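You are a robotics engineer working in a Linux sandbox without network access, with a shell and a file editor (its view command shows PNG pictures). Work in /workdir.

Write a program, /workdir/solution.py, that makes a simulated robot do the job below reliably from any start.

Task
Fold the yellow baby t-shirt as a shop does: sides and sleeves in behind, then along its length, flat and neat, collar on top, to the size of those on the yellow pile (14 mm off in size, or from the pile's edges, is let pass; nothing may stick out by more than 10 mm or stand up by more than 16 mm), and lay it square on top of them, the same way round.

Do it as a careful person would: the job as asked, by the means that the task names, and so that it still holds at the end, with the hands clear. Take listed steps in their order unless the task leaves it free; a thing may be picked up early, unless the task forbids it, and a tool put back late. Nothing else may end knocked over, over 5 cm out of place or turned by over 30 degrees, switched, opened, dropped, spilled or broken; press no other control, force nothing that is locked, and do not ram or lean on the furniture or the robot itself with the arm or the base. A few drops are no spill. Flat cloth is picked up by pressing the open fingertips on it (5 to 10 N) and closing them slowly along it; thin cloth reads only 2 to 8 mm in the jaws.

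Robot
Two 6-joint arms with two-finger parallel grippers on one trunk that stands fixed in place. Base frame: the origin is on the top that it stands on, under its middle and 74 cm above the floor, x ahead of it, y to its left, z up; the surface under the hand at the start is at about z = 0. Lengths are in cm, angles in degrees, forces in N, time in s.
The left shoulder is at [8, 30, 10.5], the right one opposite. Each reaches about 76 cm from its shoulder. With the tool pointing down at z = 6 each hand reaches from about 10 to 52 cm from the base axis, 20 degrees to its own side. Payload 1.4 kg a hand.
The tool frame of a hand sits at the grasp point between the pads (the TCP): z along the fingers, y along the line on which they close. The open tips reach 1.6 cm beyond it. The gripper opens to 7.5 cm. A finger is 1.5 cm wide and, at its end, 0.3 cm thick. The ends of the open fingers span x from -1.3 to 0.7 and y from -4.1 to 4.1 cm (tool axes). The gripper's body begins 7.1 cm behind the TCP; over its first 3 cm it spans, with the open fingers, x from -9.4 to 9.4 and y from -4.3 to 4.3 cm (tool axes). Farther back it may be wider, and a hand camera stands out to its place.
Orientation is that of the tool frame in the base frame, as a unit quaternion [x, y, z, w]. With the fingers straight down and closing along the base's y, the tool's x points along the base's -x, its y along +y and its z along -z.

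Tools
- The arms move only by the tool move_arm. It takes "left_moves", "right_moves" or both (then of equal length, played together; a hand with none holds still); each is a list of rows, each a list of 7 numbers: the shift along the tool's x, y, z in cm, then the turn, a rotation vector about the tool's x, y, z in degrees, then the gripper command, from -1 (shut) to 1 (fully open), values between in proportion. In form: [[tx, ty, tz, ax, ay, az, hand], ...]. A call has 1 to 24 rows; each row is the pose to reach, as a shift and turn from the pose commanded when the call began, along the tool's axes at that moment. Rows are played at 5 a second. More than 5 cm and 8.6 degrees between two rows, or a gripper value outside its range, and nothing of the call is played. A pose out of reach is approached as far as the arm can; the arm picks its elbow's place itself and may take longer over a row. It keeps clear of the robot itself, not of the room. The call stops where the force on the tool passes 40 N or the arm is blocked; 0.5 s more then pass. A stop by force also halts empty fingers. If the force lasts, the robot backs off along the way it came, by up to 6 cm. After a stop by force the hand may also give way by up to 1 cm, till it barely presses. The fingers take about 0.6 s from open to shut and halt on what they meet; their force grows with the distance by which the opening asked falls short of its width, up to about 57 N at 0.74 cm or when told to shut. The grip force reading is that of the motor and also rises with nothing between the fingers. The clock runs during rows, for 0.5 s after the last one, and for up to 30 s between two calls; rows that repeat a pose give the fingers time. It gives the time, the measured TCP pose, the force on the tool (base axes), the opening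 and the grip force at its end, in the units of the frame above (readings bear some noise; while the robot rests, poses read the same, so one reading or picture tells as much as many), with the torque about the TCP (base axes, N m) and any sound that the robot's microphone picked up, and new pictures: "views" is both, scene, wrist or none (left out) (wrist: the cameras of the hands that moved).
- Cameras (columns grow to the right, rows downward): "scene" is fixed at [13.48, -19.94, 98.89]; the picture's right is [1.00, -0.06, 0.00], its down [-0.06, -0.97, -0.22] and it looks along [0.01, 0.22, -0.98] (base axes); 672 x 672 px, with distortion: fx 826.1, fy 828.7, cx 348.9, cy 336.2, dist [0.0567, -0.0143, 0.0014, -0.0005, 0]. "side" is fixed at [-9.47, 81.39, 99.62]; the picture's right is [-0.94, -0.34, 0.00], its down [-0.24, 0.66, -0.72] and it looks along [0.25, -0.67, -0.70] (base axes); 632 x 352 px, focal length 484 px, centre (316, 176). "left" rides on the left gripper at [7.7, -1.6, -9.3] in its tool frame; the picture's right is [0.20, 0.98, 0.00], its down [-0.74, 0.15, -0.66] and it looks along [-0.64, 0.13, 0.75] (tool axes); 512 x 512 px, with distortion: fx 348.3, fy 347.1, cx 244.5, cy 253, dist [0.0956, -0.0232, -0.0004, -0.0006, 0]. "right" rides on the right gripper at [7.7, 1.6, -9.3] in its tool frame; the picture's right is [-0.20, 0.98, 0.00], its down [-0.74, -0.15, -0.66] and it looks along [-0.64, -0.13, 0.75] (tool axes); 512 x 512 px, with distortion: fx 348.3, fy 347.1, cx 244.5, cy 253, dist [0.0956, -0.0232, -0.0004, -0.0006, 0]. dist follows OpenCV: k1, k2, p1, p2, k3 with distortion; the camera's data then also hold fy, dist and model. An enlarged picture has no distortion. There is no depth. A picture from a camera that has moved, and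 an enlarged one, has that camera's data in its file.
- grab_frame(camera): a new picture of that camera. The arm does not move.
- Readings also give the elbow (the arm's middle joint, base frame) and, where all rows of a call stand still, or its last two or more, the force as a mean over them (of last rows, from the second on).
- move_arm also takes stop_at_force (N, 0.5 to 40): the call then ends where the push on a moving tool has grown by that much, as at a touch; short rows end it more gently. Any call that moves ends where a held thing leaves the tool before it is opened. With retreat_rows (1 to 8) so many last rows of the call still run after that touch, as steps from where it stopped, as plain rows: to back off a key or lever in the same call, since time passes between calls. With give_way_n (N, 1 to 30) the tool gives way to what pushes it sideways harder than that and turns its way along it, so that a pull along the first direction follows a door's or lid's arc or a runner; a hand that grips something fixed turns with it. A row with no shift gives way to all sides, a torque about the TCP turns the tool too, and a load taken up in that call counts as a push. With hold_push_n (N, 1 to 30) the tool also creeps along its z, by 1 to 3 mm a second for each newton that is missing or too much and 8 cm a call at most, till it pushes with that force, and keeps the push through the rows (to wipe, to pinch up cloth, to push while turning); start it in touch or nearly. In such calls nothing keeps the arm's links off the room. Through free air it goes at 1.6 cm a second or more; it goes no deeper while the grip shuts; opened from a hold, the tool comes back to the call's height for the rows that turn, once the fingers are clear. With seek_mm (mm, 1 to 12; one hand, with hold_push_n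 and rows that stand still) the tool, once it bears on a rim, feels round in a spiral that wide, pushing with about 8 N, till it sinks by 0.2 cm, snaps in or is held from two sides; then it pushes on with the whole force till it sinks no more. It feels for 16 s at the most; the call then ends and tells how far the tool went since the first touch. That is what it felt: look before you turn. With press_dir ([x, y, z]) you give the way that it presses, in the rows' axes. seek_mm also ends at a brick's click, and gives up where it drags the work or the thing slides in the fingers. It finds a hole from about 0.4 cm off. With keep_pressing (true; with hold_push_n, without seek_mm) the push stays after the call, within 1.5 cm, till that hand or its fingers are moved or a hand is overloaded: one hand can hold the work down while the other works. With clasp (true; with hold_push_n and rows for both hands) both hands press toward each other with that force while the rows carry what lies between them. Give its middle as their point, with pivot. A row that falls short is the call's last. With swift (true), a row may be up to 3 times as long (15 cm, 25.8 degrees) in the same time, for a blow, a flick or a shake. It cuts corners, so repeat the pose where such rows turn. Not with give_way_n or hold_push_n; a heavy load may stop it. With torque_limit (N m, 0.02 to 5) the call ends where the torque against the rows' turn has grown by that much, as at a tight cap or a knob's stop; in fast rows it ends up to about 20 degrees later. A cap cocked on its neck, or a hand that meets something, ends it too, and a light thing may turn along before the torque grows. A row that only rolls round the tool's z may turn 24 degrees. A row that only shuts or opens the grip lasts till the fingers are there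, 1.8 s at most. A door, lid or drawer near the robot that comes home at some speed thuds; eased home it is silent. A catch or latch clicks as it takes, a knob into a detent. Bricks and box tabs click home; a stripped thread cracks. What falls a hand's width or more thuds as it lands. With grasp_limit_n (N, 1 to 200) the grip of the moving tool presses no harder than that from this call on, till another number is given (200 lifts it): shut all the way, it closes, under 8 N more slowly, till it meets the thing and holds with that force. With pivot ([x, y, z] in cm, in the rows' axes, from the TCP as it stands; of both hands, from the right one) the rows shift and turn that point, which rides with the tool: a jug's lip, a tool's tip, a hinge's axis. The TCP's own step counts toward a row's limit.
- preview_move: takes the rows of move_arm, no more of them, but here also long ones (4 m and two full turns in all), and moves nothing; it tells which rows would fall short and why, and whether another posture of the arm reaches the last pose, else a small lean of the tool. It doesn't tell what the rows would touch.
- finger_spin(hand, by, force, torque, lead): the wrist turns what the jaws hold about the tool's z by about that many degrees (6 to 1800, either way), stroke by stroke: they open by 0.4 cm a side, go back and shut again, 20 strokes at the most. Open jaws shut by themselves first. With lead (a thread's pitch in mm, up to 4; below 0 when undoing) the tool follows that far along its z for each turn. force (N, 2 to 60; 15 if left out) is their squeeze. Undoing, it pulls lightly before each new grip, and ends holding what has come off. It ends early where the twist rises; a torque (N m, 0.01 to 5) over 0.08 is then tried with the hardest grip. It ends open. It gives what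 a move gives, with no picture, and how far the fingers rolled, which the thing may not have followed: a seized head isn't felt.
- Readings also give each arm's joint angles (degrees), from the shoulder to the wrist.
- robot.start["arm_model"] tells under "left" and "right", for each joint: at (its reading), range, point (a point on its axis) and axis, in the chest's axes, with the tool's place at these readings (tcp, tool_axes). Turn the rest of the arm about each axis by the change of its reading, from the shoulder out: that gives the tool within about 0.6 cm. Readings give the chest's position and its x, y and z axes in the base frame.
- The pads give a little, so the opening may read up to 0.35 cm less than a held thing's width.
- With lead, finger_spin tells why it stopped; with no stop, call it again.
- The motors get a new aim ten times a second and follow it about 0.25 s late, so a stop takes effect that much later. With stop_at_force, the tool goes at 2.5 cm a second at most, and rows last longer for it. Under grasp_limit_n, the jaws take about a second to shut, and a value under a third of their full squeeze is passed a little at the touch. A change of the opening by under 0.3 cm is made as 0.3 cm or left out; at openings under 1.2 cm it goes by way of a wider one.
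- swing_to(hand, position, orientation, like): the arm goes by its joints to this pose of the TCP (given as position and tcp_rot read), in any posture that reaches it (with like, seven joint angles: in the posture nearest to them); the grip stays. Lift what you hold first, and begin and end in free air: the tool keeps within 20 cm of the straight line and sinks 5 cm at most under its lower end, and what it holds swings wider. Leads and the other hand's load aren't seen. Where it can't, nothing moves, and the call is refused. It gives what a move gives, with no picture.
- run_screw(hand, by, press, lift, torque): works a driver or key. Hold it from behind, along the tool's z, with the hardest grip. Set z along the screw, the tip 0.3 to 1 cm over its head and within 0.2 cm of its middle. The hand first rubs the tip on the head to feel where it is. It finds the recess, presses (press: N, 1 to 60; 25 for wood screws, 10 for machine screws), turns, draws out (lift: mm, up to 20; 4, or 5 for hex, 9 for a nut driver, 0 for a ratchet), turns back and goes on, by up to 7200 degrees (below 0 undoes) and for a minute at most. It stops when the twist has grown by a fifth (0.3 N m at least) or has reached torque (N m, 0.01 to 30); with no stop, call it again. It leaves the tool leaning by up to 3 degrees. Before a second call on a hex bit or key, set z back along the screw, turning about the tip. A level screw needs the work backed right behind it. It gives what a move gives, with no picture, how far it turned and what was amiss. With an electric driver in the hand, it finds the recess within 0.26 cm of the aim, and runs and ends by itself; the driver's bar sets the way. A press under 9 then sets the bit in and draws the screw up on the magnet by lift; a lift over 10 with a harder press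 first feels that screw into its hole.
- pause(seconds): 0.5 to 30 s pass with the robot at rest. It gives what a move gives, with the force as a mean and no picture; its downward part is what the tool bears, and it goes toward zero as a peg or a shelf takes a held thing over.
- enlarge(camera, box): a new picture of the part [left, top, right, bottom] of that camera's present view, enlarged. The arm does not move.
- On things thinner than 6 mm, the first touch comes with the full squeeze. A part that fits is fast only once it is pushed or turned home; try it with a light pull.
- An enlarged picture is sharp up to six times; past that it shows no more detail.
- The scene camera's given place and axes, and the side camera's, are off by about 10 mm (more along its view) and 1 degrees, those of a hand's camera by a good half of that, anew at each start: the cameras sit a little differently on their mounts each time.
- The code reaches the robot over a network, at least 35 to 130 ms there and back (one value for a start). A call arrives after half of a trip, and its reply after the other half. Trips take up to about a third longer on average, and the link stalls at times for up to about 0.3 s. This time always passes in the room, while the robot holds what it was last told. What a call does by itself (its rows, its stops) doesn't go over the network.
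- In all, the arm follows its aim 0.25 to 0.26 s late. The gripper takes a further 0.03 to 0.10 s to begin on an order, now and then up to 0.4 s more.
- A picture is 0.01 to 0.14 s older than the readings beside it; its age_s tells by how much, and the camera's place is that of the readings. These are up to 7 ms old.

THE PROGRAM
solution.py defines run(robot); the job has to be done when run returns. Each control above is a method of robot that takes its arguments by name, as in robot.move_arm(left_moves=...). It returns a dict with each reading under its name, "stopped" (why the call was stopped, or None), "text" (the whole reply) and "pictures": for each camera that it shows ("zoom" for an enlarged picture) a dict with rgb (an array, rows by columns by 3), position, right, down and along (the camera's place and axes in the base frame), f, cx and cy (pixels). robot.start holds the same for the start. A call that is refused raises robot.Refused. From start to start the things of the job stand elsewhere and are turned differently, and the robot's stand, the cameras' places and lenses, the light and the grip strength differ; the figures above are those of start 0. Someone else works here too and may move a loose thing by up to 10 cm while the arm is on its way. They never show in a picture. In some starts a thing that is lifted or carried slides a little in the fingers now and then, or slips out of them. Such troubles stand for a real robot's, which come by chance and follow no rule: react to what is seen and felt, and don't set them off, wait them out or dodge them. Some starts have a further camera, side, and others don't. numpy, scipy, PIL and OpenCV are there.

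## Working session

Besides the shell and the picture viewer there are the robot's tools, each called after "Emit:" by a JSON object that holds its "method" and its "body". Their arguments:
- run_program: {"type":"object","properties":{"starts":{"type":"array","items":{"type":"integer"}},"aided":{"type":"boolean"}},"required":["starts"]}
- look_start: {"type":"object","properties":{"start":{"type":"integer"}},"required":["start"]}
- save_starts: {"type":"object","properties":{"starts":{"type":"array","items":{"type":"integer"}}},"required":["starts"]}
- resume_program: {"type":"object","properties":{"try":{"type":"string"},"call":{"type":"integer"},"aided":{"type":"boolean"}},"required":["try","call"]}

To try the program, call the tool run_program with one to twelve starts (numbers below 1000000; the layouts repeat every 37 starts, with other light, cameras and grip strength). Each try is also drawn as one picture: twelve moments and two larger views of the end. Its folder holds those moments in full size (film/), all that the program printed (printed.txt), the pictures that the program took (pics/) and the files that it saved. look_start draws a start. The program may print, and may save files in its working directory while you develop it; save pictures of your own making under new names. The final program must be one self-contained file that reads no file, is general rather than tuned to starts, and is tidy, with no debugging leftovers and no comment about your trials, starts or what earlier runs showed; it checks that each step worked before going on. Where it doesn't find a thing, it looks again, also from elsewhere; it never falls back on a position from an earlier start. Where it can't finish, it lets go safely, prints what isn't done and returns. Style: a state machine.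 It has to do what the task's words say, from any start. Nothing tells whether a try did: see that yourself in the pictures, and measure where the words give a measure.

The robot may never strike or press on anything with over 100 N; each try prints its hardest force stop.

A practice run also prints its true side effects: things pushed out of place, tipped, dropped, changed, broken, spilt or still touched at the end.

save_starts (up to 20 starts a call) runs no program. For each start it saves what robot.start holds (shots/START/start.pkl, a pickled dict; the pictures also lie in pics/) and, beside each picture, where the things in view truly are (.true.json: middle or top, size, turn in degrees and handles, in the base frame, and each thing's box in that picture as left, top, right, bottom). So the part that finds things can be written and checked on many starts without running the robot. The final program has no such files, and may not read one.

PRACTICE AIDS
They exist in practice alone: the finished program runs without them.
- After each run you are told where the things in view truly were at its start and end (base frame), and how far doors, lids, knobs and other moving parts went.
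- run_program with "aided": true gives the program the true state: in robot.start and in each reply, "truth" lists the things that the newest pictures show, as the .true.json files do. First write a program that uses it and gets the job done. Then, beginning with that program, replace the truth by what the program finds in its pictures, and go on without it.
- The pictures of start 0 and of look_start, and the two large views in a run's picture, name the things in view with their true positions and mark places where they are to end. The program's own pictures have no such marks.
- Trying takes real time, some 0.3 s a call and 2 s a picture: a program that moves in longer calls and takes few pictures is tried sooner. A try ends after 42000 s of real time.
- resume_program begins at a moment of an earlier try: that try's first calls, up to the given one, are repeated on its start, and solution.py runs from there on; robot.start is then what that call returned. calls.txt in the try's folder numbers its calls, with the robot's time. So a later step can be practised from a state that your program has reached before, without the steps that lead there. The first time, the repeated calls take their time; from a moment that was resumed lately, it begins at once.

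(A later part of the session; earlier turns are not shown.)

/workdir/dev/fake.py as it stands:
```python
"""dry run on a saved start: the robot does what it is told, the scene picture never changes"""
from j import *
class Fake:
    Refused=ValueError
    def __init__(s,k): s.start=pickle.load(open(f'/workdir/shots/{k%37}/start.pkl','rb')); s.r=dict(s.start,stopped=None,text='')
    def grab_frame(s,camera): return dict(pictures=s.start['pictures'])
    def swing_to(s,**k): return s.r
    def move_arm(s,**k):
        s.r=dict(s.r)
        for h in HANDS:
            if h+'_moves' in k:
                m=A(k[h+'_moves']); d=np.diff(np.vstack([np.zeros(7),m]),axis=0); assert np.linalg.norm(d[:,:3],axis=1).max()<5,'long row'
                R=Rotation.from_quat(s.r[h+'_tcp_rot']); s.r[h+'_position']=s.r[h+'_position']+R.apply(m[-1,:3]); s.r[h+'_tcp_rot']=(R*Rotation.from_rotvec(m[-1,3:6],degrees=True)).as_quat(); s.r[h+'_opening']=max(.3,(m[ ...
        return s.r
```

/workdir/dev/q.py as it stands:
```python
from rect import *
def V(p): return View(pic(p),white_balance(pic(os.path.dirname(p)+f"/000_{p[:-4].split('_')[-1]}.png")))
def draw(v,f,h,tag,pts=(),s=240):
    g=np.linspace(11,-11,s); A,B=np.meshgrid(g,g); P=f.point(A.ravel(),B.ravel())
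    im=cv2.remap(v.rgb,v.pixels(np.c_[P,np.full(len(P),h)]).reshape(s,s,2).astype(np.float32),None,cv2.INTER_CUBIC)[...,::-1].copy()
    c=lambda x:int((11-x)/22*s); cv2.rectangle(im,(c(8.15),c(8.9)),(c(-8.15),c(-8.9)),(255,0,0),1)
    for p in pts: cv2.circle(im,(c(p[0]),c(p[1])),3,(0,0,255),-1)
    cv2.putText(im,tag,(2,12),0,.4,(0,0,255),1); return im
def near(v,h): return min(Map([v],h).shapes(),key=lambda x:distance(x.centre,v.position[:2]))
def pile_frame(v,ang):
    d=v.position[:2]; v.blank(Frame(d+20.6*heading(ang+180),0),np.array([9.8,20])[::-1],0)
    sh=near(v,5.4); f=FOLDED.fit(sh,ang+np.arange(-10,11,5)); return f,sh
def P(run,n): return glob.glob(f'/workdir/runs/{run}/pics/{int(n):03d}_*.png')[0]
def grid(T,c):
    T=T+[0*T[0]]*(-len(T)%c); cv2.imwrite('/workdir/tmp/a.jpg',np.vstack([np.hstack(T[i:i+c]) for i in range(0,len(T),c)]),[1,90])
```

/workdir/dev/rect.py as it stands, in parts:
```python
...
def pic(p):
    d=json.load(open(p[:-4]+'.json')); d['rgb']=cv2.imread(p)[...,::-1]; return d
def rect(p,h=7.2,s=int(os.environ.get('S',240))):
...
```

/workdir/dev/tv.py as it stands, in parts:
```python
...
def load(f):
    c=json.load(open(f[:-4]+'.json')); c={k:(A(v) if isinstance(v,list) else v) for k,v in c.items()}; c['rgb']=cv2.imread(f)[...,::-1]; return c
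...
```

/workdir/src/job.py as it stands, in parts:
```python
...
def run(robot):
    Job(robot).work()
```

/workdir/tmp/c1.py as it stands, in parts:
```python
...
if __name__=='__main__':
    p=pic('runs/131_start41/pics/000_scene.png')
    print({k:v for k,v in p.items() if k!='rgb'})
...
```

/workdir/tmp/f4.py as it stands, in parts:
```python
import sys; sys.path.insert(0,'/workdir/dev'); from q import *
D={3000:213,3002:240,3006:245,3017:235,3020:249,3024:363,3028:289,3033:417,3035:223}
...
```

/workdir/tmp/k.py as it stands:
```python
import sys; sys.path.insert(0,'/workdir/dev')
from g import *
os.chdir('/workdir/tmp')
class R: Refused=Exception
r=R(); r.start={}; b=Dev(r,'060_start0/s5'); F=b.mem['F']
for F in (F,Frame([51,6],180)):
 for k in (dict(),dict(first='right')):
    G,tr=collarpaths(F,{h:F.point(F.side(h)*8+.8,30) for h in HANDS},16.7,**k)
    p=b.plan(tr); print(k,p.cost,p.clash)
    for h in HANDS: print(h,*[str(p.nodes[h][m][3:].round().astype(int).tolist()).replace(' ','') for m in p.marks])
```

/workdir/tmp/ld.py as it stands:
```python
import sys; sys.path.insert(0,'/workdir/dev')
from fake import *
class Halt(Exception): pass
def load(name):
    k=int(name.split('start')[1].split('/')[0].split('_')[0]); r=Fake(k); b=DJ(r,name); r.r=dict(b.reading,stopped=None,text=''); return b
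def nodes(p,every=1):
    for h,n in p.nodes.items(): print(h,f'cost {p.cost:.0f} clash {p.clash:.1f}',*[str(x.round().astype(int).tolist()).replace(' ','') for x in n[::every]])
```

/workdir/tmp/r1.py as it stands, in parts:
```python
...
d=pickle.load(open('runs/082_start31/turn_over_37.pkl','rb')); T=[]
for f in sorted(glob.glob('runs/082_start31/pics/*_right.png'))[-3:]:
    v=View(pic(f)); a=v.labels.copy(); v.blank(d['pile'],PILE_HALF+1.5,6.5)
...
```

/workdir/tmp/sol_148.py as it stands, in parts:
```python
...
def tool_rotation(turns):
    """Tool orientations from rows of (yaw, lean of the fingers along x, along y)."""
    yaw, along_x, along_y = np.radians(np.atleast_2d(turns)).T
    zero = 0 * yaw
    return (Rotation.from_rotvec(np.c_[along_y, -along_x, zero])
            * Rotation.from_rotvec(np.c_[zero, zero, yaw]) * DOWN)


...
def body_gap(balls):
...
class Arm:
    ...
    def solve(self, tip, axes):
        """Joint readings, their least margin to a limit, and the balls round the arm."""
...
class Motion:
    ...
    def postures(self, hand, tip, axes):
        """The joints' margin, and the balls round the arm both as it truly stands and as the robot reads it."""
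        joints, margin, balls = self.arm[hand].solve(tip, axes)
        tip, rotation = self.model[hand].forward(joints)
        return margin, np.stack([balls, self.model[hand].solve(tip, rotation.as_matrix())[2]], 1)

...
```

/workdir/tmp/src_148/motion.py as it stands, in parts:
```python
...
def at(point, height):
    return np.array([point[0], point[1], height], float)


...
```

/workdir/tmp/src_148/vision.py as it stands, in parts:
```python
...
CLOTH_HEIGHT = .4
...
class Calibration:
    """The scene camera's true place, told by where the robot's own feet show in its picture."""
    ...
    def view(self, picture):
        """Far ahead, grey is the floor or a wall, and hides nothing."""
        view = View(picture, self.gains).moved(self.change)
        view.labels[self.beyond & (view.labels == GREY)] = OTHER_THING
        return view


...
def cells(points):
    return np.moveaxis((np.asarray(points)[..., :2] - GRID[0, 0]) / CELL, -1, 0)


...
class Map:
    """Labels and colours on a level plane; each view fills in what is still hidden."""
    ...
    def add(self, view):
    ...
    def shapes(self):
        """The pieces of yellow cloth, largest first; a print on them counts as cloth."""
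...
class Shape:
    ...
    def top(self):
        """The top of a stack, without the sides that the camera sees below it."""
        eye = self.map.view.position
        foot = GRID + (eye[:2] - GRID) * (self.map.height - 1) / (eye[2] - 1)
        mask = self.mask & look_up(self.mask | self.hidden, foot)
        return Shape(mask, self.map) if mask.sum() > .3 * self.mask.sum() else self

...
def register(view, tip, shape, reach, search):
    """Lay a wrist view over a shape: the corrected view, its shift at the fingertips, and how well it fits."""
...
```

View /workdir/tmp/a.jpg

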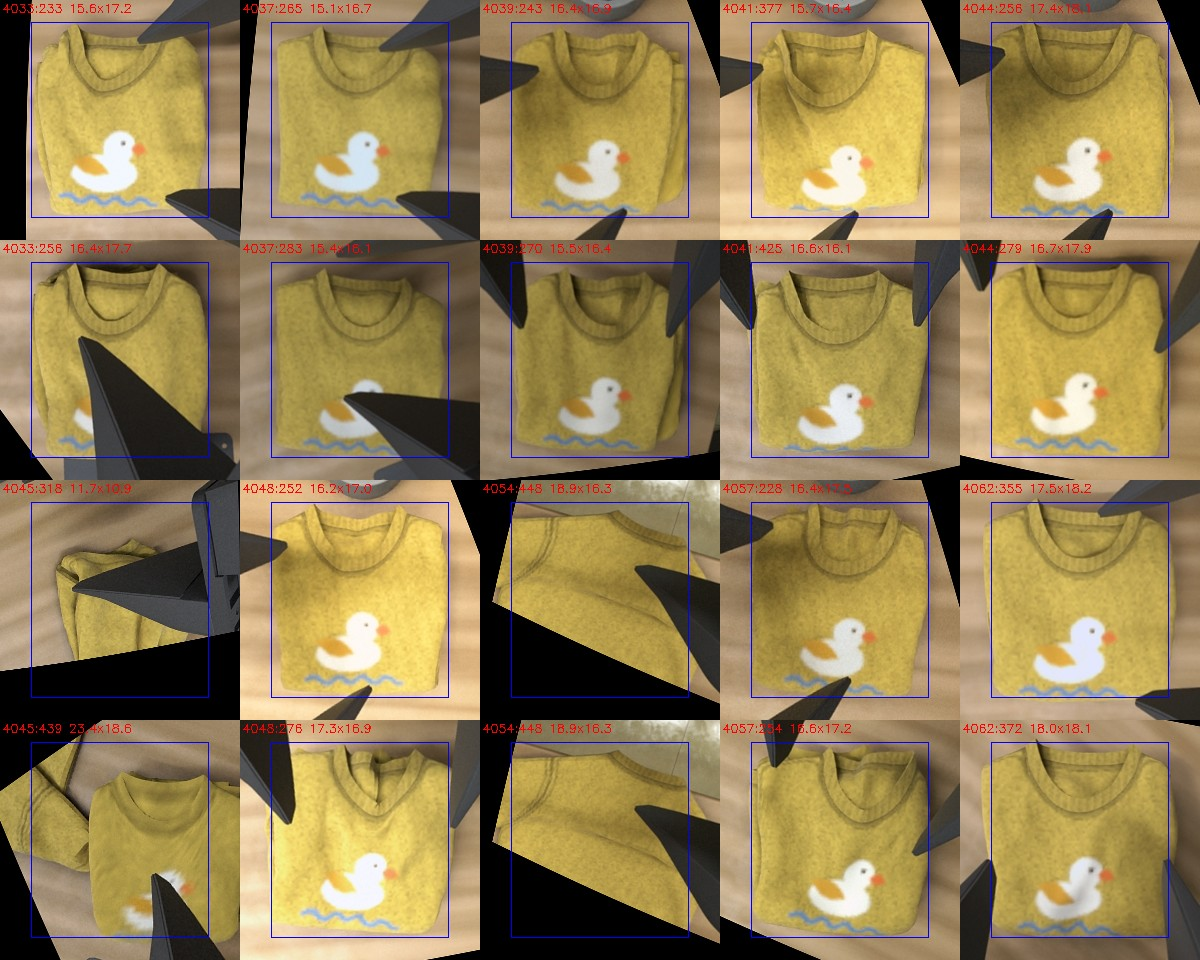

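```bash
cd /workdir && for k in 4048 4057 4039 4041 4044; do echo $k; ls runs/148_start$k/pics | grep -v json | tail -9 | tr '\n' ' '; echo; done; echo 4054; ls runs/148_start4054/pics | grep -v json | sed 's/_scene.png/s/;s/_left.png/l/;s/_right.png/r/' | tr '\n' ' '; cat dev/rect.py; cat dev/pics.py; cat dev/k.py; sed -n 215,254p runs/148_start4048/calls.txt | tr '\n' ';'
```

```text
4048
219_right.png 222_scene.png 233_scene.png 252_right.png 254_scene.png 262_scene.png 269_scene.png 270_left.png 276_left.png 
4057
194_right.png 199_scene.png 209_scene.png 228_right.png 231_scene.png 240_scene.png 247_scene.png 248_left.png 254_left.png 
4039
192_scene.png 203_scene.png 223_right.png 243_right.png 246_scene.png 256_scene.png 263_scene.png 264_left.png 270_left.png 
4041
357_right.png 377_right.png 379_scene.png 389_scene.png 391_left.png 399_scene.png 400_left.png 406_left.png 425_left.png 
4044
220_scene.png 221_right.png 225_scene.png 237_scene.png 256_right.png 258_scene.png 267_scene.png 274_scene.png 279_left.png 
4054
000l 000r 000s 000_side.png 002s 004s 006s 009s 011s 013s 015s 018s 020s 022s 024s 027s 029s 031s 039s 041s 044s 046s 048s 050s 053s 055s 059s 067s 068s 069s 077s 078l 078r 080s 091s 092r 095l 095r 096s 107s 108r 110l 110r 112s 122s 123r 129s 130r 132l 132r 134s 144s 145r 147l 147r 149s 159s 160r 162l 162r 163s 173s 174r 180s 181r 183l 183r 184s 194s 195r 198s 201s 202r 204r 205s 212s 213r 215l 216s 223s 224r 226l 227s 234s 235r 243s 244r 252s 253r 261s 262r 266s 276s 277r 284s 285r 290s 291r 299s 300r 302s 309s 310s 311r 312r 314r 318s 328s 346r 349s 358s 360l 366l 368s 376s 377s 378s 384s 385s 386s 387l 387r 388s 402s 403r 405l 405r 406s 415s 416l 416r 417s 426s 427r 429l 429r 430s 439s 440r 443s 446s 447r 448r 450s 456s # rect.py RUN_startK n n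 ... | RUN_startK ...  : rectified views of the pile's top, collar up (default: from the empty pile's view on)
import sys,json,glob,os; sys.path.insert(0,'/workdir/src')
from job import *
def pic(p):
    d=json.load(open(p[:-4]+'.json')); d['rgb']=cv2.imread(p)[...,::-1]; return d
def rect(p,h=7.2,s=int(os.environ.get('S',240))):
    cam=p[:-4].split('_')[-1]; v=View(pic(p),white_balance(pic(os.path.dirname(p)+f'/000_{cam}.png')))
    S=Map([v],h).shapes()
    if not S: return np.zeros((s,s,3),np.uint8)
    sh=min(S,key=lambda x:distance(x.centre,v.position[:2])); d=sh.print_frame()
    a=bearing(sh.centre-d.origin) if d else 0
    f,half=sh.box(a,25); g=np.linspace(11,-11,s); A,B=np.meshgrid(g,g)
    P=f.point(A.ravel(),B.ravel()); im=cv2.remap(v.rgb,v.pixels(np.c_[P,np.full(len(P),h)]).reshape(s,s,2).astype(np.float32),None,cv2.INTER_CUBIC)[...,::-1].copy()
    c=lambda x:int((11-x)/22*s); cv2.rectangle(im,(c(8.15),c(8.9)),(c(-8.15),c(-8.9)),(255,0,0),1)
    cv2.putText(im,f"{p.split('start')[1].split('/')[0]}:{os.path.basename(p)[:3]} {2*half[0]:.1f}x{2*half[1]:.1f}",(2,12),0,.4,(0,0,255),1); return im
if __name__=='__main__':
    T=[]
    for a in sys.argv[1:]:
        if 'start' in a: run=a
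        else: T.append(rect(glob.glob(f'/workdir/runs/{run}/pics/{int(a):03d}_*.png')[0]))
    c=min(len(T),int(os.environ.get('C',5))); T+=[0*T[0]]*(-len(T)%c)
    cv2.imwrite('/workdir/tmp/a.jpg',np.vstack([np.hstack(T[i:i+c]) for i in range(0,len(T),c)]),[1,90])
import sys,cv2,numpy as np,glob,os
# pics.py RUN_startK n n n ...
s=int(os.environ.get('S',320)); T=[]
for n in sys.argv[2:]:
    f=glob.glob(f'/workdir/runs/{sys.argv[1]}/pics/{int(n):03d}_*.png')[0]; im=cv2.resize(cv2.imread(f),(s,s),interpolation=cv2.INTER_AREA); cv2.putText(im,n,(3,16),0,.5,(0,0,255),2); T.append(im)
c=min(len(T),int(os.environ.get('C',4))); T+=[0*T[0]]*(-len(T)%c)
cv2.imwrite('/workdir/tmp/a.jpg',np.vstack([np.hstack(T[i:i+c]) for i in range(0,len(T),c)]),[1,90])
"""flip study"""
from j import *
class Done(Exception): pass
class K(DJ):
    def snap(s,hands,half=14):
        c=np.mean([s.tip(h) for h in hands],0)
        s.n+=1; s.picture(f'p{s.n:02d}',s.scene(),Frame(c[:2],0),13,c[2])
        if s.stop_at is not None and s.last.done>=s.last.marks[s.stop_at]: raise Done
    stop_at=None
    def wr(s,hands=HANDS):
        for h in hands:
            v=View(s.robot.grab_frame(camera=h)['pictures'][h]); m=np.clip(v.pixels(s.tip(h)).astype(int),150,362)
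            s.n+=1; cv2.imwrite(f'p{s.n:02d}.jpg',v.rgb[m[1]-150:m[1]+150,m[0]-150:m[0]+150,::-1])
    def tr(s,tag='',side=None):
        s.robot.grab_frame(camera='scene'); T=s.things()
        s.log('TR',tag,*[f"{x['centre']}{x.get('yaw','')}" for x in sorted(T,key=lambda x:-x['centre'][2]) if 't-shirt' in x['name']])
        if side is not None: s.n+=1; s.side(f'p{s.n:02d}',side,20)
    def rel(s,tag=''):
        T={}
        for cam in ('side','scene','right','left'):
            try: s.robot.grab_frame(camera=cam)
            except Exception: continue
            T.update({(x['name'][:6],x['name'][0]=='f' and round(x['centre'][2])):x for x in s.things() if 't-shirt' in x['name']})
            if ('folded',5) in T and ('yellow',False) in T: break
        else: return s.log('REL',tag,'?',list(T))
        P,x=T['folded',5],T['yellow',False]; F=Frame(P['centre'][:2],P['yaw']+90); f=lambda p:','.join(f'{v:.1f}' for v in F.local(p[:2]))
        C=sorted(x['corners'],key=lambda c:tuple(np.sign(F.local(c[:2]))[::-1]))
        s.log('REL',tag,'pile',P['centre'][:2],round(F.angle),'| mid',f(x['centre']),'n',f(x['neck']),'c',*map(f,C),'z',x['top_z'],'| low',*[f(T[k]['centre']) for k in (('folded',3),('folded',1)) if k in T])
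        return F
215 544.0 s move_arm;216 545.2 s move_arm;217 546.6 s move_arm;218 547.9 s move_arm;219 549.1 s move_arm;220 550.5 s move_arm;221 551.8 s move_arm;222 553.0 s move_arm;223 559.7 s move_arm;224 565.0 s move_arm;225 570.4 s move_arm;226 572.8 s move_arm;227 577.6 s move_arm;228 581.6 s move_arm;229 586.3 s move_arm;230 586.5 s grab_frame;231 597.0 s move_arm;232 602.0 s move_arm;233 603.1 s move_arm;234 604.3 s move_arm;235 605.7 s move_arm;236 607.3 s move_arm;237 611.0 s move_arm;238 611.1 s grab_frame;239 618.5 s move_arm;240 622.3 s move_arm;241 623.5 s move_arm;242 624.8 s move_arm;243 626.5 s move_arm;244 628.2 s move_arm;245 628.3 s grab_frame;246 632.6 s move_arm;247 635.5 s move_arm;248 641.6 s move_arm;249 647.0 s move_arm;250 651.4 s move_arm;251 654.7 s move_arm;252 658.6 s move_arm;253 661.1 s move_arm;254 666.3 s move_arm;
```

```bash
cd /workdir && cat > tmp/f5.py <<'E'
import sys; sys.path.insert(0,'/workdir/dev'); from q import *
def crop(run,n,box=(0,120,330,520)):
    p=P(run,n); 
    if 'scene' not in p: return rect(p,s=240)
    im=cv2.imread(p); hsv=cv2.cvtColor(im,cv2.COLOR_BGR2HSV); m=((hsv[...,0]>20)&(hsv[...,0]<34)&(hsv[...,1]>120)).astype(np.uint8)
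    k,lab,st,c=cv2.connectedComponentsWithStats(m); i=1+np.argmax(st[1:,4]); x,y=c[i].astype(int)
    im=cv2.copyMakeBorder(im,120,120,120,120,0)[y:y+240,x:x+240].copy(); cv2.putText(im,f'{run[-4:]}:{n}',(2,12),0,.4,(0,0,255),1); return im
T=[]
for k,ns in ((4048,(252,254,262,270,276)),(4057,(228,231,240,248,254)),(4054,(346,349,358,360,366))):
    T+=[crop(f'148_start{k}',n) for n in ns]
grid(T,5)
E
python3 tmp/f5.py
```

```text
(no output)
```

View /workdir/tmp/a.jpg

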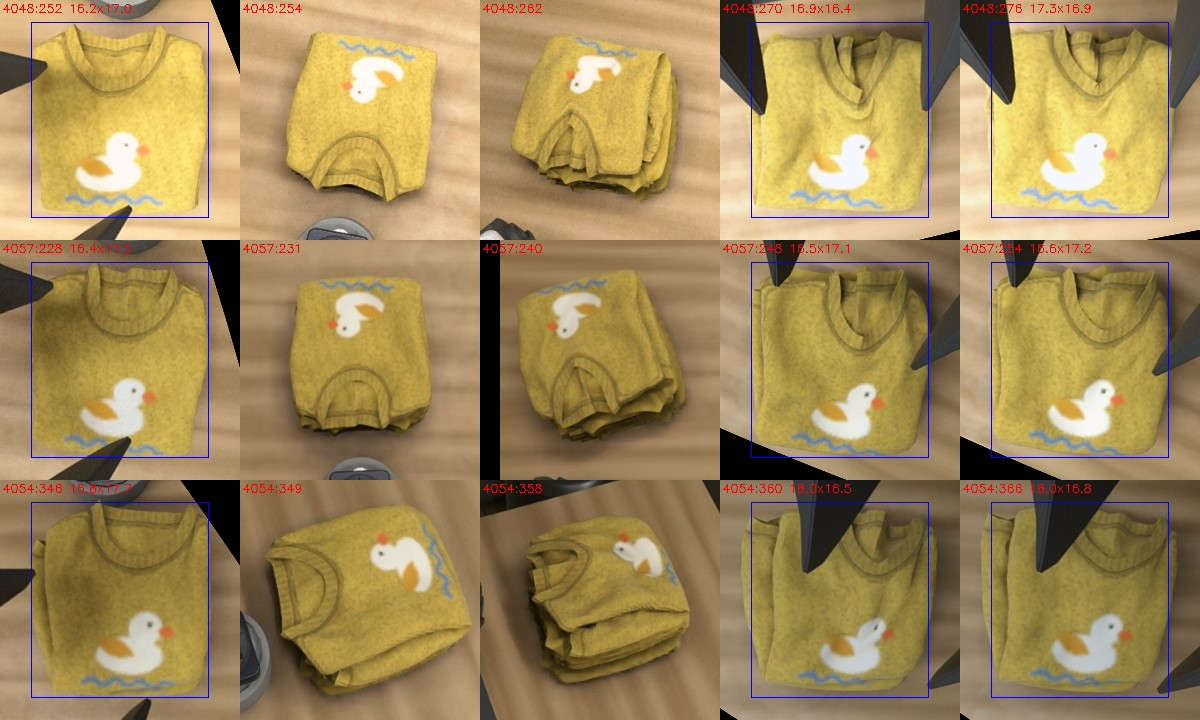

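```bash
cd /workdir && ls runs/148_start4045/pics | grep -v json | sed 's/_scene.png/s/;s/_left.png/l/;s/_right.png/r/' | tail -n +28 | tr '\n' ' '; python3 - <<'E'
import json,glob,numpy as np,os
for f in sorted(glob.glob('/workdir/runs/148_start4045/pics/*t.json')):
    d=json.load(open(f))
    if d['position'][2]>20: print(os.path.basename(f)[:5],np.round(d['position']).astype(int).tolist(),end=' ')
E
python3 -c "
import cv2
im=cv2.imread('/workdir/runs/148_start4045/film.png'); print(im.shape); cv2.imwrite('/workdir/tmp/b.jpg',cv2.resize(im,None,fx=.7,fy=.7,interpolation=cv2.INTER_AREA))"
```

```text
062l 065r 066r 076s 077r 080s 081s 089s 092l 092r 093s 103s 104r 106l 106r 108s 118s 119r 123l 123r 124s 134s 135r 138s 141s 142r 145s 148s 149r 155s 156r 158l 158r 159s 169s 170r 173s 176s 177r 180s 183s 184r 186r 189r 191s 198s 200r 202l 203s 210s 211r 216s 217r 221s 222r 224r 232s 234r 238s 239r 241r 243s 245r 247r 255s 257r 259r 264s 273s 275r 277r 279s 281r 286s 287r 291s 292r 296s 297r 299r 304s 306r 308r 310s 311r 313s 314s 316r 318r 327s 328l 328r 329s 338s 339r 341l 341r 342s 351s 352r 354l 354r 355s 364s 365r 367l 367r 368s 377s 378r 380l 380r 381s 390s 391r 393l 393r 394s 403s 404r 406l 406r 407s 416s 417r 419l 419r 420s 429s 430r 438s 439r 000_l [32, 28, 21] 000_r [32, -28, 22] 062_l [25, 49, 34] 065_r [26, -48, 34] 066_r [31, -27, 33] 077_r [31, -35, 33] 104_r [28, -18, 33] 119_r [28, -18, 33] 135_r [37, -17, 34] 142_r [37, -17, 34] 149_r [37, -17, 34] 156_r [39, -17, 34] 170_r [40, -17, 34] 177_r [38, -17, 34] 184_r [38, -17, 34] 186_r [51, -5, 24] 200_r [50, -9, 25] 211_r [50, -10, 25] 217_r [50, -10, 25] 222_r [50, -10, 25] 224_r [48, 2, 25] 234_r [50, -10, 25] 239_r [50, -10, 25] 241_r [48, 2, 25] 245_r [50, -10, 25] 247_r [48, 2, 25] 257_r [50, -10, 25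] 259_r [48, 2, 24] 275_r [50, -10, 25] 277_r [48, 2, 24] 281_r [50, -10, 25] 287_r [50, -10, 25] 292_r [50, -10, 25] 297_r [50, -10, 25] 299_r [50, 2, 25] 306_r [50, -10, 25] 308_r [49, 1, 25] 311_r [31, -36, 33] 316_r [50, -10, 25] 318_r [48, 3, 24] 339_r [28, -16, 32] 352_r [26, -15, 33] 365_r [32, -18, 35] 378_r [29, -18, 33] 391_r [30, -18, 33] 404_r [31, -18, 33] 417_r [29, -18, 33] 430_r [31, -37, 33] 439_r [31, -25, 32] (1000, 1280, 3)
```

```bash
cd /workdir && sed -n 195,345p src/vision.py
```

```text
    """How far a wrist camera sits from its given place, in its own axes, told by the fingertips."""
    tips = position + rotation.apply((FINGER_POINT + [0, opening / 2, 0]) * [[1, 1, 1], [1, -1, 1]])
    seen = [fingertip_pixel(view, pixel) for pixel in view.pixels(tips)] if view.sees(tips) else [None]
    if any(pixel is None for pixel in seen):
        return None
    fit = optimize.least_squares(lambda shift: np.r_[
        (view.pixels(tips - shift @ view.axes) - seen).ravel() / 2, shift / .6], np.zeros(3))
    return fit.x if fit.cost < 15 else None


# ---------------------------------------------------------------- the table from above

CELL = .2
GRID = np.stack(np.meshgrid(np.arange(-8, 64, CELL), np.arange(-68, 68, CELL), indexing="ij"), -1)


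def cells(points):
    return np.moveaxis((np.asarray(points)[..., :2] - GRID[0, 0]) / CELL, -1, 0)


def look_up(grid, points, order=0):
    return ndimage.map_coordinates(grid, cells(points), order=order, mode="nearest")


def disc(radius):
    return cv2.getStructuringElement(cv2.MORPH_ELLIPSE, (2 * round(radius / CELL) + 1,) * 2)


def grown(mask, radius):
    return cv2.dilate(mask.astype(np.uint8), disc(radius)) > 0


def shrunk(mask, radius):
    return ~grown(~mask, radius)


class Map:
    """Labels and colours on a level plane; each view fills in what is still hidden."""

    def __init__(self, views, height=CLOTH_HEIGHT):
        self.height, self.labels = height, np.full(GRID.shape[:2], UNSEEN, np.uint8)
        self.rgb, self.view = np.zeros((*GRID.shape[:2], 3), np.uint8), views[0]
        for view in views:
            self.add(view)

    def add(self, view):
        points = np.dstack([GRID, np.full(GRID.shape[:2], self.height)])
        pixels = view.pixels(points).astype(np.float32)
        labels = cv2.remap(view.labels, pixels, None, cv2.INTER_NEAREST)
        labels[np.linalg.norm(GRID - view.position[:2], axis=-1) > 2.2 * (view.position[2] - self.height)] = UNSEEN
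        hidden = grown(shrunk(np.isin(self.labels, (UNSEEN, GREY)), 2.5), 3)
        fill = (self.labels == UNSEEN) | (hidden & ~np.isin(labels, (UNSEEN, GREY)))
        self.labels[fill] = labels[fill]
        self.rgb[fill] = cv2.remap(view.rgb, pixels, None, cv2.INTER_LINEAR)[fill]

    def far_edge(self):
        """How far ahead the table is seen to end; endless where the picture ends first."""
        middle = self.labels[:, np.abs(GRID[0, :, 1]) < 20]
        seen, top = (middle != UNSEEN).mean(1), np.isin(middle, (TABLE, CLOTH)).mean(1)
        beyond = (GRID[:, 0, 0] > 35) & (seen > .2) & (top < .3 * seen)
        return GRID[np.argmax(beyond), 0, 0] if beyond.any() else np.inf

    def shapes(self):
        """The pieces of yellow cloth, largest first; a print on them counts as cloth."""
        cloth = grown(shrunk(self.labels == CLOTH, .2), .2)
        plain = grown(shrunk((self.labels == TABLE) & ~grown(cloth, .2), .4), .6)
        if not cloth.any():
            return []
        plain |= self.rgb.max(2) < .6 * np.median(self.rgb.max(2)[cloth])
        parts, _ = ndimage.label(~plain & ~cloth)
        small = np.bincount(parts.ravel()) * CELL ** 2 < 70
        prints = small[parts] & shrunk(grown(cloth, 4), 4)
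        parts, _ = ndimage.label(ndimage.binary_fill_holes(cloth | grown(shrunk(prints, .2), .4) & ~plain))
        areas = np.bincount(parts.ravel()) * CELL ** 2
        return [Shape(parts == i, self) for i in np.argsort(-areas[1:]) + 1 if areas[i] > 60]


class Shape:
    """One piece of cloth on a map."""

    def __init__(self, mask, table):
        self.mask, self.map = mask, table
        self.area, self.centre = mask.sum() * CELL ** 2, GRID[mask].mean(0)
        self.gap = cv2.GaussianBlur(CELL * np.where(mask, .5 - ndimage.distance_transform_edt(mask),
                                                    ndimage.distance_transform_edt(~mask) - .5), (0, 0), 1)
        contour = max(cv2.findContours(mask.astype(np.uint8), cv2.RETR_EXTERNAL, cv2.CHAIN_APPROX_NONE)[0], key=len)
        ring = ndimage.gaussian_filter1d(GRID[contour[:, 0, 1], contour[:, 0, 0]], 1.5, axis=0, mode="wrap")
        along = np.r_[0, np.cumsum(np.linalg.norm(np.diff(ring, axis=0), axis=1))]
        ring = np.array([np.interp(np.arange(0, along[-1], .25), along, column) for column in ring.T]).T
        tangent = bearing(np.roll(ring, -2, 0) - np.roll(ring, 2, 0))
        self.outward = heading(tangent - 90)
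        self.outline = ring + CELL / 2 * self.outward
        self.hidden = grown(shrunk(np.isin(table.labels, (UNSEEN, GREY)) & ~mask, .6), 1.2)
        self.seen = ~look_up(self.hidden, self.outline)

    def gaps(self, points):
        """Distance outside the outline; below zero inside."""
        return look_up(self.gap, points, 1)

    def farthest(self, direction):
        return self.outline[np.argmax(self.outline @ direction)]

    def edge(self, start, direction):
        """Where a line from inside leaves the cloth."""
        line = start + np.arange(0, 30, .05)[:, None] * direction
        inside = np.flatnonzero(self.gaps(line) < 0)
        return line[inside[-1] if len(inside) else 0]

    def reach(self, frame, sign, low, high):
        """How far out the cloth goes to one side of a frame, between two places along it."""
        across, along = frame.local(self.outline).T
        return (sign * across[(along > low) & (along < high)]).max(initial=0)

    def box(self, angle, spread):
        """The middle and the half sizes of the tightest box round the cloth, turned up to spread from an angle."""
        frames = [Frame(self.centre, angle + turn) for turn in np.arange(-spread, spread + .1, .5)]
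        low, high = np.percentile([frame.local(self.outline) for frame in frames], (2, 98), axis=1)
        best = np.argmin((np.maximum(high - low - 2 * PILE_HALF + 2.5, 0) ** 2).sum(1))
        outline = frames[best].local(self.outline)
        return frames[best].shifted(*(outline.min(0) + outline.max(0)) / 2), np.ptp(outline, axis=0) / 2

    def top(self):
        """The top of a stack, without the sides that the camera sees below it."""
        eye = self.map.view.position
        foot = GRID + (eye[:2] - GRID) * (self.map.height - 1) / (eye[2] - 1)
        mask = self.mask & look_up(self.mask | self.hidden, foot)
        return Shape(mask, self.map) if mask.sum() > .3 * self.mask.sum() else self

    def print_frame(self):
        """Where the print shows, and which way is up by it: the duck sits above blue waves."""
        red, green, blue = np.log(self.map.rgb + 4.).transpose(2, 0, 1)
        spots = shrunk(self.mask, .4) & (green > np.median(green[self.mask]) - .5)
        pale = spots & (green - blue < .45 * np.median((green - blue)[self.mask]))
        white = shrunk(pale & (green > np.median(green[self.mask]) + .08), .2)
        waves = pale & (green < np.median(green[self.mask]) + .05) & (red - green < .04) & ~grown(white, .6)
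        if white.sum() * CELL ** 2 < .5:
            return None
        centre, line = GRID[white].mean(0), GRID[waves]
        if len(line) * CELL ** 2 < .3:
            return Frame(centre, bearing(centre - self.centre))
        up = bearing(centre - line.mean(0))
        spreads, ways = np.linalg.eigh(np.cov(line.T))
        return Frame(centre, up + wrap(bearing(ways[:, 0]) - up, 180) * (spreads[1] > 2 + 20 * spreads[0]))

    def creases(self, frame, half, low, high, lengthwise=False):
        """The area of the dark lines on unprinted cloth within a box in a frame; all, or only those along x."""
        red, green, blue = np.log(self.map.rgb + np.float32(4)).transpose(2, 0, 1)
        kernel = np.ones((1, 7), np.uint8) if lengthwise else disc(.7)
        dark = cv2.morphologyEx(cv2.GaussianBlur((red + green) / 2, (0, 0), .8), cv2.MORPH_BLACKHAT, kernel) > .08
        plain = shrunk(self.mask & (green - blue > .6 * np.median((green - blue)[self.mask])), .8)
        across, along = np.moveaxis(frame.local(GRID), -1, 0)
```

```bash
cd /workdir && S=260 C=5 python3 dev/pics.py 148_start4045 134 148 183 186 198 210 221 238 255 273 279 286 296 313 338
```

```text
(no output)
```

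View /workdir/tmp/a.jpg

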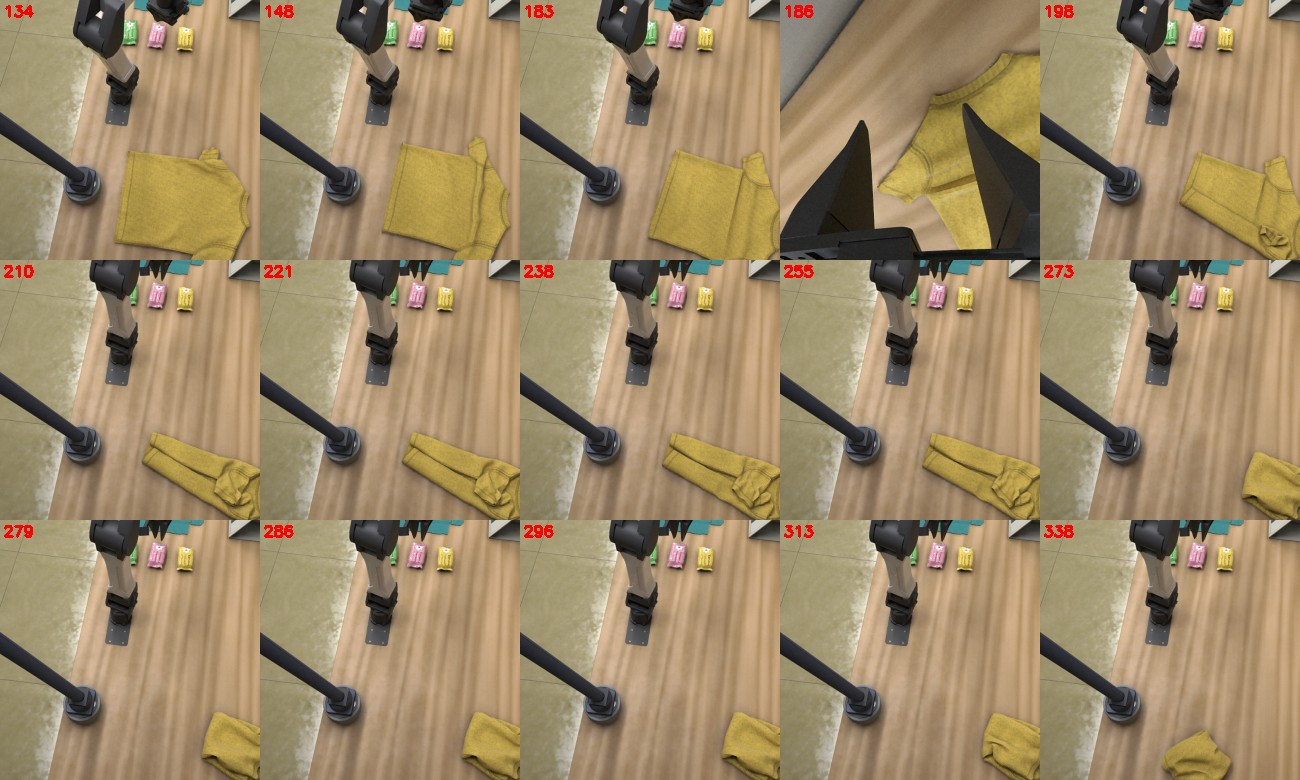

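```bash
cd /workdir && cat > dev/top.py <<'E'
# top.py RUN_startK n[+m] ... : maps from above (scene n, wrist m)
from q import *
def scene(run,n):
    if run not in CAL: CAL[run]=Calibration(pic(f'/workdir/runs/{run}/pics/000_scene.png'))
    return CAL[run].view(pic(P(run,n)))
CAL={}
def table(run,a):
    n,*m=a.split('+'); t=Map([scene(run,n)],CLOTH_HEIGHT)
    for k in m:
        v=V(P(run,k)); t.add(register(v,at(v.position,0),t.shapes()[0],22,3)[0])
    return t
def im(t,tag,s=250):
    (x0,x1),(y0,y1)=cells([[6,-25],[56,25]]).astype(int); a=cv2.resize(t.rgb[x0:x1,y0:y1][::-1,::-1,::-1].copy(),(s,s)); cv2.putText(a,tag,(2,12),0,.4,(0,0,255),1); return a
if __name__=='__main__':
    T=[]
    for a in sys.argv[1:]:
        if 'start' in a: run=a
        else: T.append(im(table(run,a),run[-4:]+':'+a))
    grid(T,int(os.environ.get('C',6)))
E
for k in 4062 4041; do ls runs/148_start$k/pics | grep -v json | sed 's/_scene.png/s/;s/_left.png/l/;s/_right.png/r/' | tail -n +28 | head -90 | tr '\n' ' '; echo; done
cd dev; python3 top.py 148_start4045 134+135 141+142 148+149 169+170 176+177 183+184 148_start4054 91+92 107+108 122+123 144+145 159+160 173+174 194+195 201+202 212+213 223+224 234+235 252+253
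```

```text
053s 056s 058s 062s 070s 071r 074s 075s 083s 084l 084r 086s 097s 098r 100l 100r 102s 112s 117s 118l 118r 119s 129s 131s 134s 136s 139s 143s 144l 144r 145s 155s 157s 160s 162s 165s 166l 166r 167s 177s 178l 178r 179s 189s 191l 191r 192s 202s 204s 207s 211s 212l 212r 213s 223s 227s 228l 228r 229s 238s 240s 243s 245s 248s 249l 250s 257s 258l 259s 266s 267r 268s 275s 281s 284s 293s 294s 298s 304s 311s 312s 313r 321s 322s 323r 327s 336s 355r 357s 366s 
054s 057s 059s 063s 064l 065l 067l 068l 070l 072s 073s 082s 083l 083r 085s 096s 097l 097r 098s 109s 111s 114s 116s 119s 124s 125l 125r 126s 137s 139s 142s 144s 147s 151s 152l 152r 153s 163s 165s 168s 170s 173s 174r 175s 182s 184s 186l 188s 189s 191l 191r 192s 202s 204l 204r 205s 215s 216l 216r 217s 227s 228l 228r 229s 239s 240l 240r 241s 250s 252s 255s 256l 257s 264s 265l 266s 273s 274r 275s 282s 288s 291s 300s 301s 305s 311s 312s 313l 323s 324s 
```

View /workdir/tmp/a.jpg

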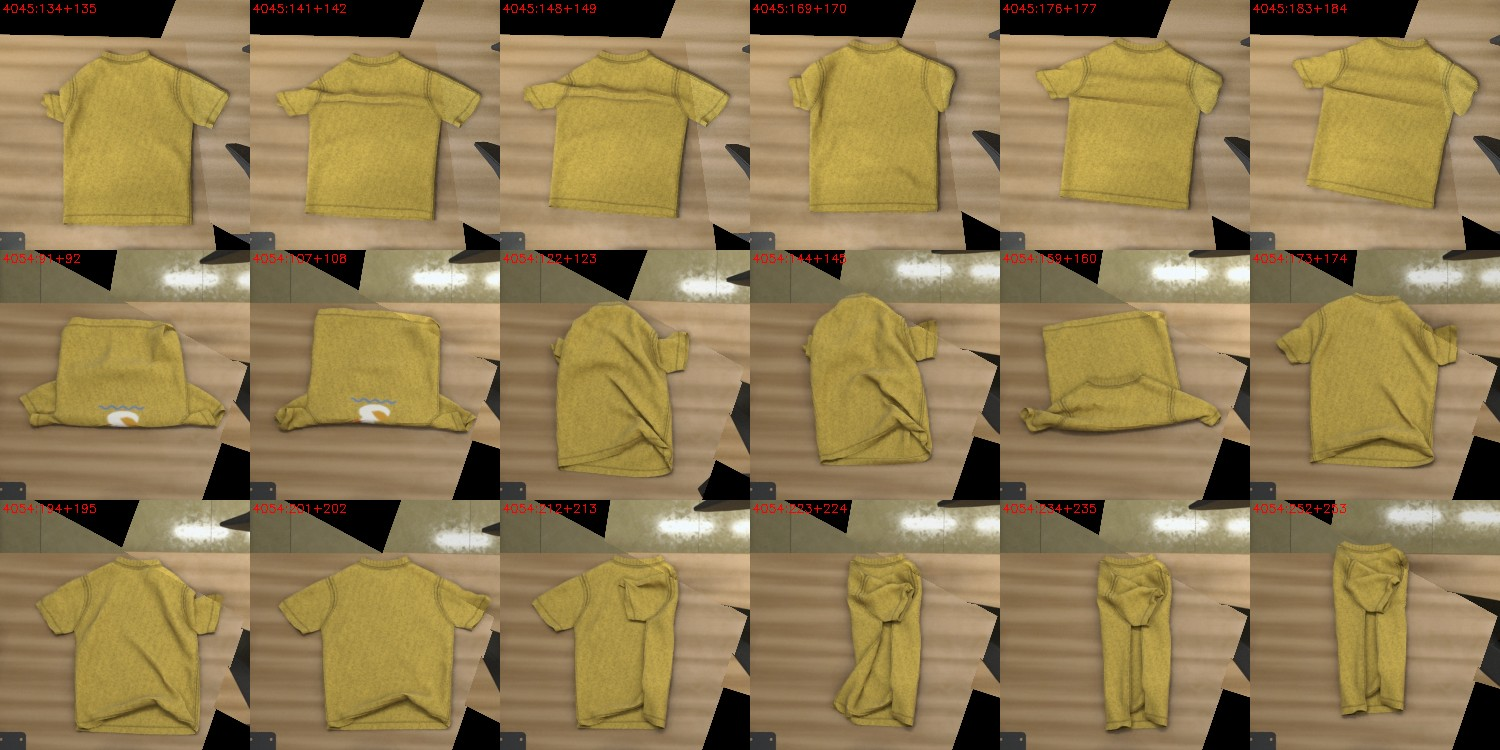

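```bash
cd /workdir && for k in 4033 4037 4062; do tail -32 runs/148_start$k/calls.txt | awk '{printf "%s:%s%s ",$1,$2,($4=="move_arm"?"":" "$4)}'; echo; ls runs/148_start$k/pics | grep -v json | tail -6 | tr '\n' ' '; echo; done; cat > solution.py <<'E'
import time
def run(robot):
    a=time.time(); m=time.monotonic(); r=robot.pause(seconds=3); print(a,time.time()-a,time.monotonic()-m,r["time_s"]); raise SystemError("clock probe only")
E
```

```text
198:503.0 199:504.1 200:510.6 201:515.9 202:521.3 203:523.4 204:528.5 205:532.7 206:537.2 207:537.4 grab_frame 208:548.0 209:553.3 210:554.7 211:555.8 212:556.6 213:557.3 214:558.0 215:558.8 216:559.5 217:560.3 218:561.2 219:562.3 220:565.1 221:565.9 swing_to 222:565.9 grab_frame 223:572.8 224:578.1 225:579.7 226:582.6 227:585.2 228:588.3 229:592.2 
203_scene.png 213_scene.png 233_right.png 235_scene.png 251_scene.png 256_right.png 
227:620.0 228:621.1 229:622.2 230:623.8 231:625.1 232:626.3 233:632.8 234:638.1 235:643.5 236:645.7 237:651.0 238:655.2 239:660.2 240:660.4 grab_frame 241:670.8 242:675.5 243:676.7 244:677.4 245:678.2 246:678.9 247:679.9 248:680.8 249:683.6 250:684.4 swing_to 251:684.5 grab_frame 252:691.2 253:696.6 254:698.3 255:701.2 256:703.8 257:707.1 258:711.2 
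237_scene.png 246_scene.png 265_right.png 267_scene.png 278_scene.png 283_right.png 
318:888.6 319:890.2 320:891.4 321:892.6 322:894.0 323:895.7 324:897.0 325:903.4 326:908.8 327:914.5 328:917.3 329:922.2 330:926.4 331:931.4 332:931.6 grab_frame 333:941.6 334:947.0 335:948.2 336:949.5 337:950.7 338:952.1 339:953.8 340:956.6 341:956.7 grab_frame 342:963.4 343:968.8 344:969.9 345:972.7 346:978.5 347:979.8 348:983.3 349:987.1 
327_scene.png 336_scene.png 355_right.png 357_scene.png 366_scene.png 372_right.png 
```

Emit:
{"method": "run_program", "body": {"starts": [0], "aided": true}}

```text
start 0: the program crashed; ended at 4 s after 1 calls; force stops 0; side effects: none; picture: runs/149_start0/film.png
truly, at the start (base frame, cm): yellow baby t-shirt middle [20.5, 1.5, 1.7], its own corners (two of the hem, then the upper outer ends) [[21.0, 5.8, 0.2], [18.4, 2.6, 0.2], [28.9, -4.2, 0.2], [13.4, -1.0, 1.2]], the middle of its top edge [16.7, 9.4, 0.3], 35% lying open; folded baby t-shirt middle [22.5, -26.2, 5.0], turned -89.0 degrees; folded baby t-shirt middle [22.9, -26.9, 3.0], turned -88.0 degrees; folded baby t-shirt middle [23.2, -26.4, 1.0], turned -91.0 degrees; aloe sample pack middle [5.5, 54.5, 1.2], turned -86.0 degrees
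truly, at the end (base frame, cm): yellow baby t-shirt middle [20.5, 1.5, 1.7], its own corners (two of the hem, then the upper outer ends) [[21.0, 5.8, 0.2], [18.4, 2.6, 0.2], [28.9, -4.2, 0.2], [13.4, -1.0, 1.2]], the middle of its top edge [16.7, 9.4, 0.3], 35% lying open; folded baby t-shirt middle [22.5, -26.2, 5.0], turned -89.0 degrees; folded baby t-shirt middle [22.9, -26.9, 3.0], turned -88.0 degrees; folded baby t-shirt middle [23.2, -26.4, 1.0], turned -91.0 degrees; aloe sample pack middle [5.5, 54.5, 1.2], turned -86.0 degrees
1799034707.311851 2.6199231147766113 2.619924333994277 3.6
Traceback (most recent call last):
  File "solution.py", line 3, in run
    a=time.time(); m=time.monotonic(); r=robot.pause(seconds=3); print(a,time.time()-a,time.monotonic()-m,r["time_s"]); raise SystemError("clock probe only")
                                                                                                                        ^^^^^^^^^^^^^^^^^^^^^^^^^^^^^^^^^^^^^
SystemError: clock probe only
```

```bash
cd /workdir && cp tmp/sol_148.py solution.py && cat > tmp/d29.py <<'E'
from ld import *
b=load('120_start16/put_back_233'); print(b.arm['right'].base,b.arm['right'].range.tolist())
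for n in ([18,-27,5.8,66,0,0],[16,-30,5.8,66,0,0],[15,-32,5.8,66,0,0],[20,-21,5.5,37,0,0],[17.6,-24.2,5.5,30,0,0],[16.5,-25.5,5.5,25,0,0]):
    n=np.array(n,float); m,balls=b.postures('right',n[:3],tool_rotation(n[3:]).as_matrix()); print(n[:2],m.round(),body_gap(balls).round(1),b.arm['right'].solve(n[:3],tool_rotation(n[3:]).as_matrix())[0].round())
E
cd tmp/dry && export PYTHONPATH=$PYTHONPATH:/workdir/tmp; python3 ../d29.py
```

```text
[  6.   -29.99] [[-148.0, 173.0], [-88.0, 118.0], [2.0, 175.0], [-88.0, 88.0], [2.0, 178.0], [-118.0, 118.0]]
[ 18. -27.] [18.] [1.6] [[ 26. -25. 136.  70.  90. -39.]]
[ 16. -30.] [14.] [-1.4] [[ 18. -33. 140.  74.  90. -47.]]
[ 15. -32.] [11.] [-2.5] [[ 10. -37. 141.  77.  90. -55.]]
[ 20. -21.] [23.] [1.9] [[ 33. -12. 128.  65.  90.  -3.]]
[ 17.6 -24.2] [21.] [-0.6] [[ 27. -20. 134.  67.  90.  -2.]]
[ 16.5 -25.5] [19.] [-1.3] [[ 23. -24. 136.  69.  90.  -1.]]
```

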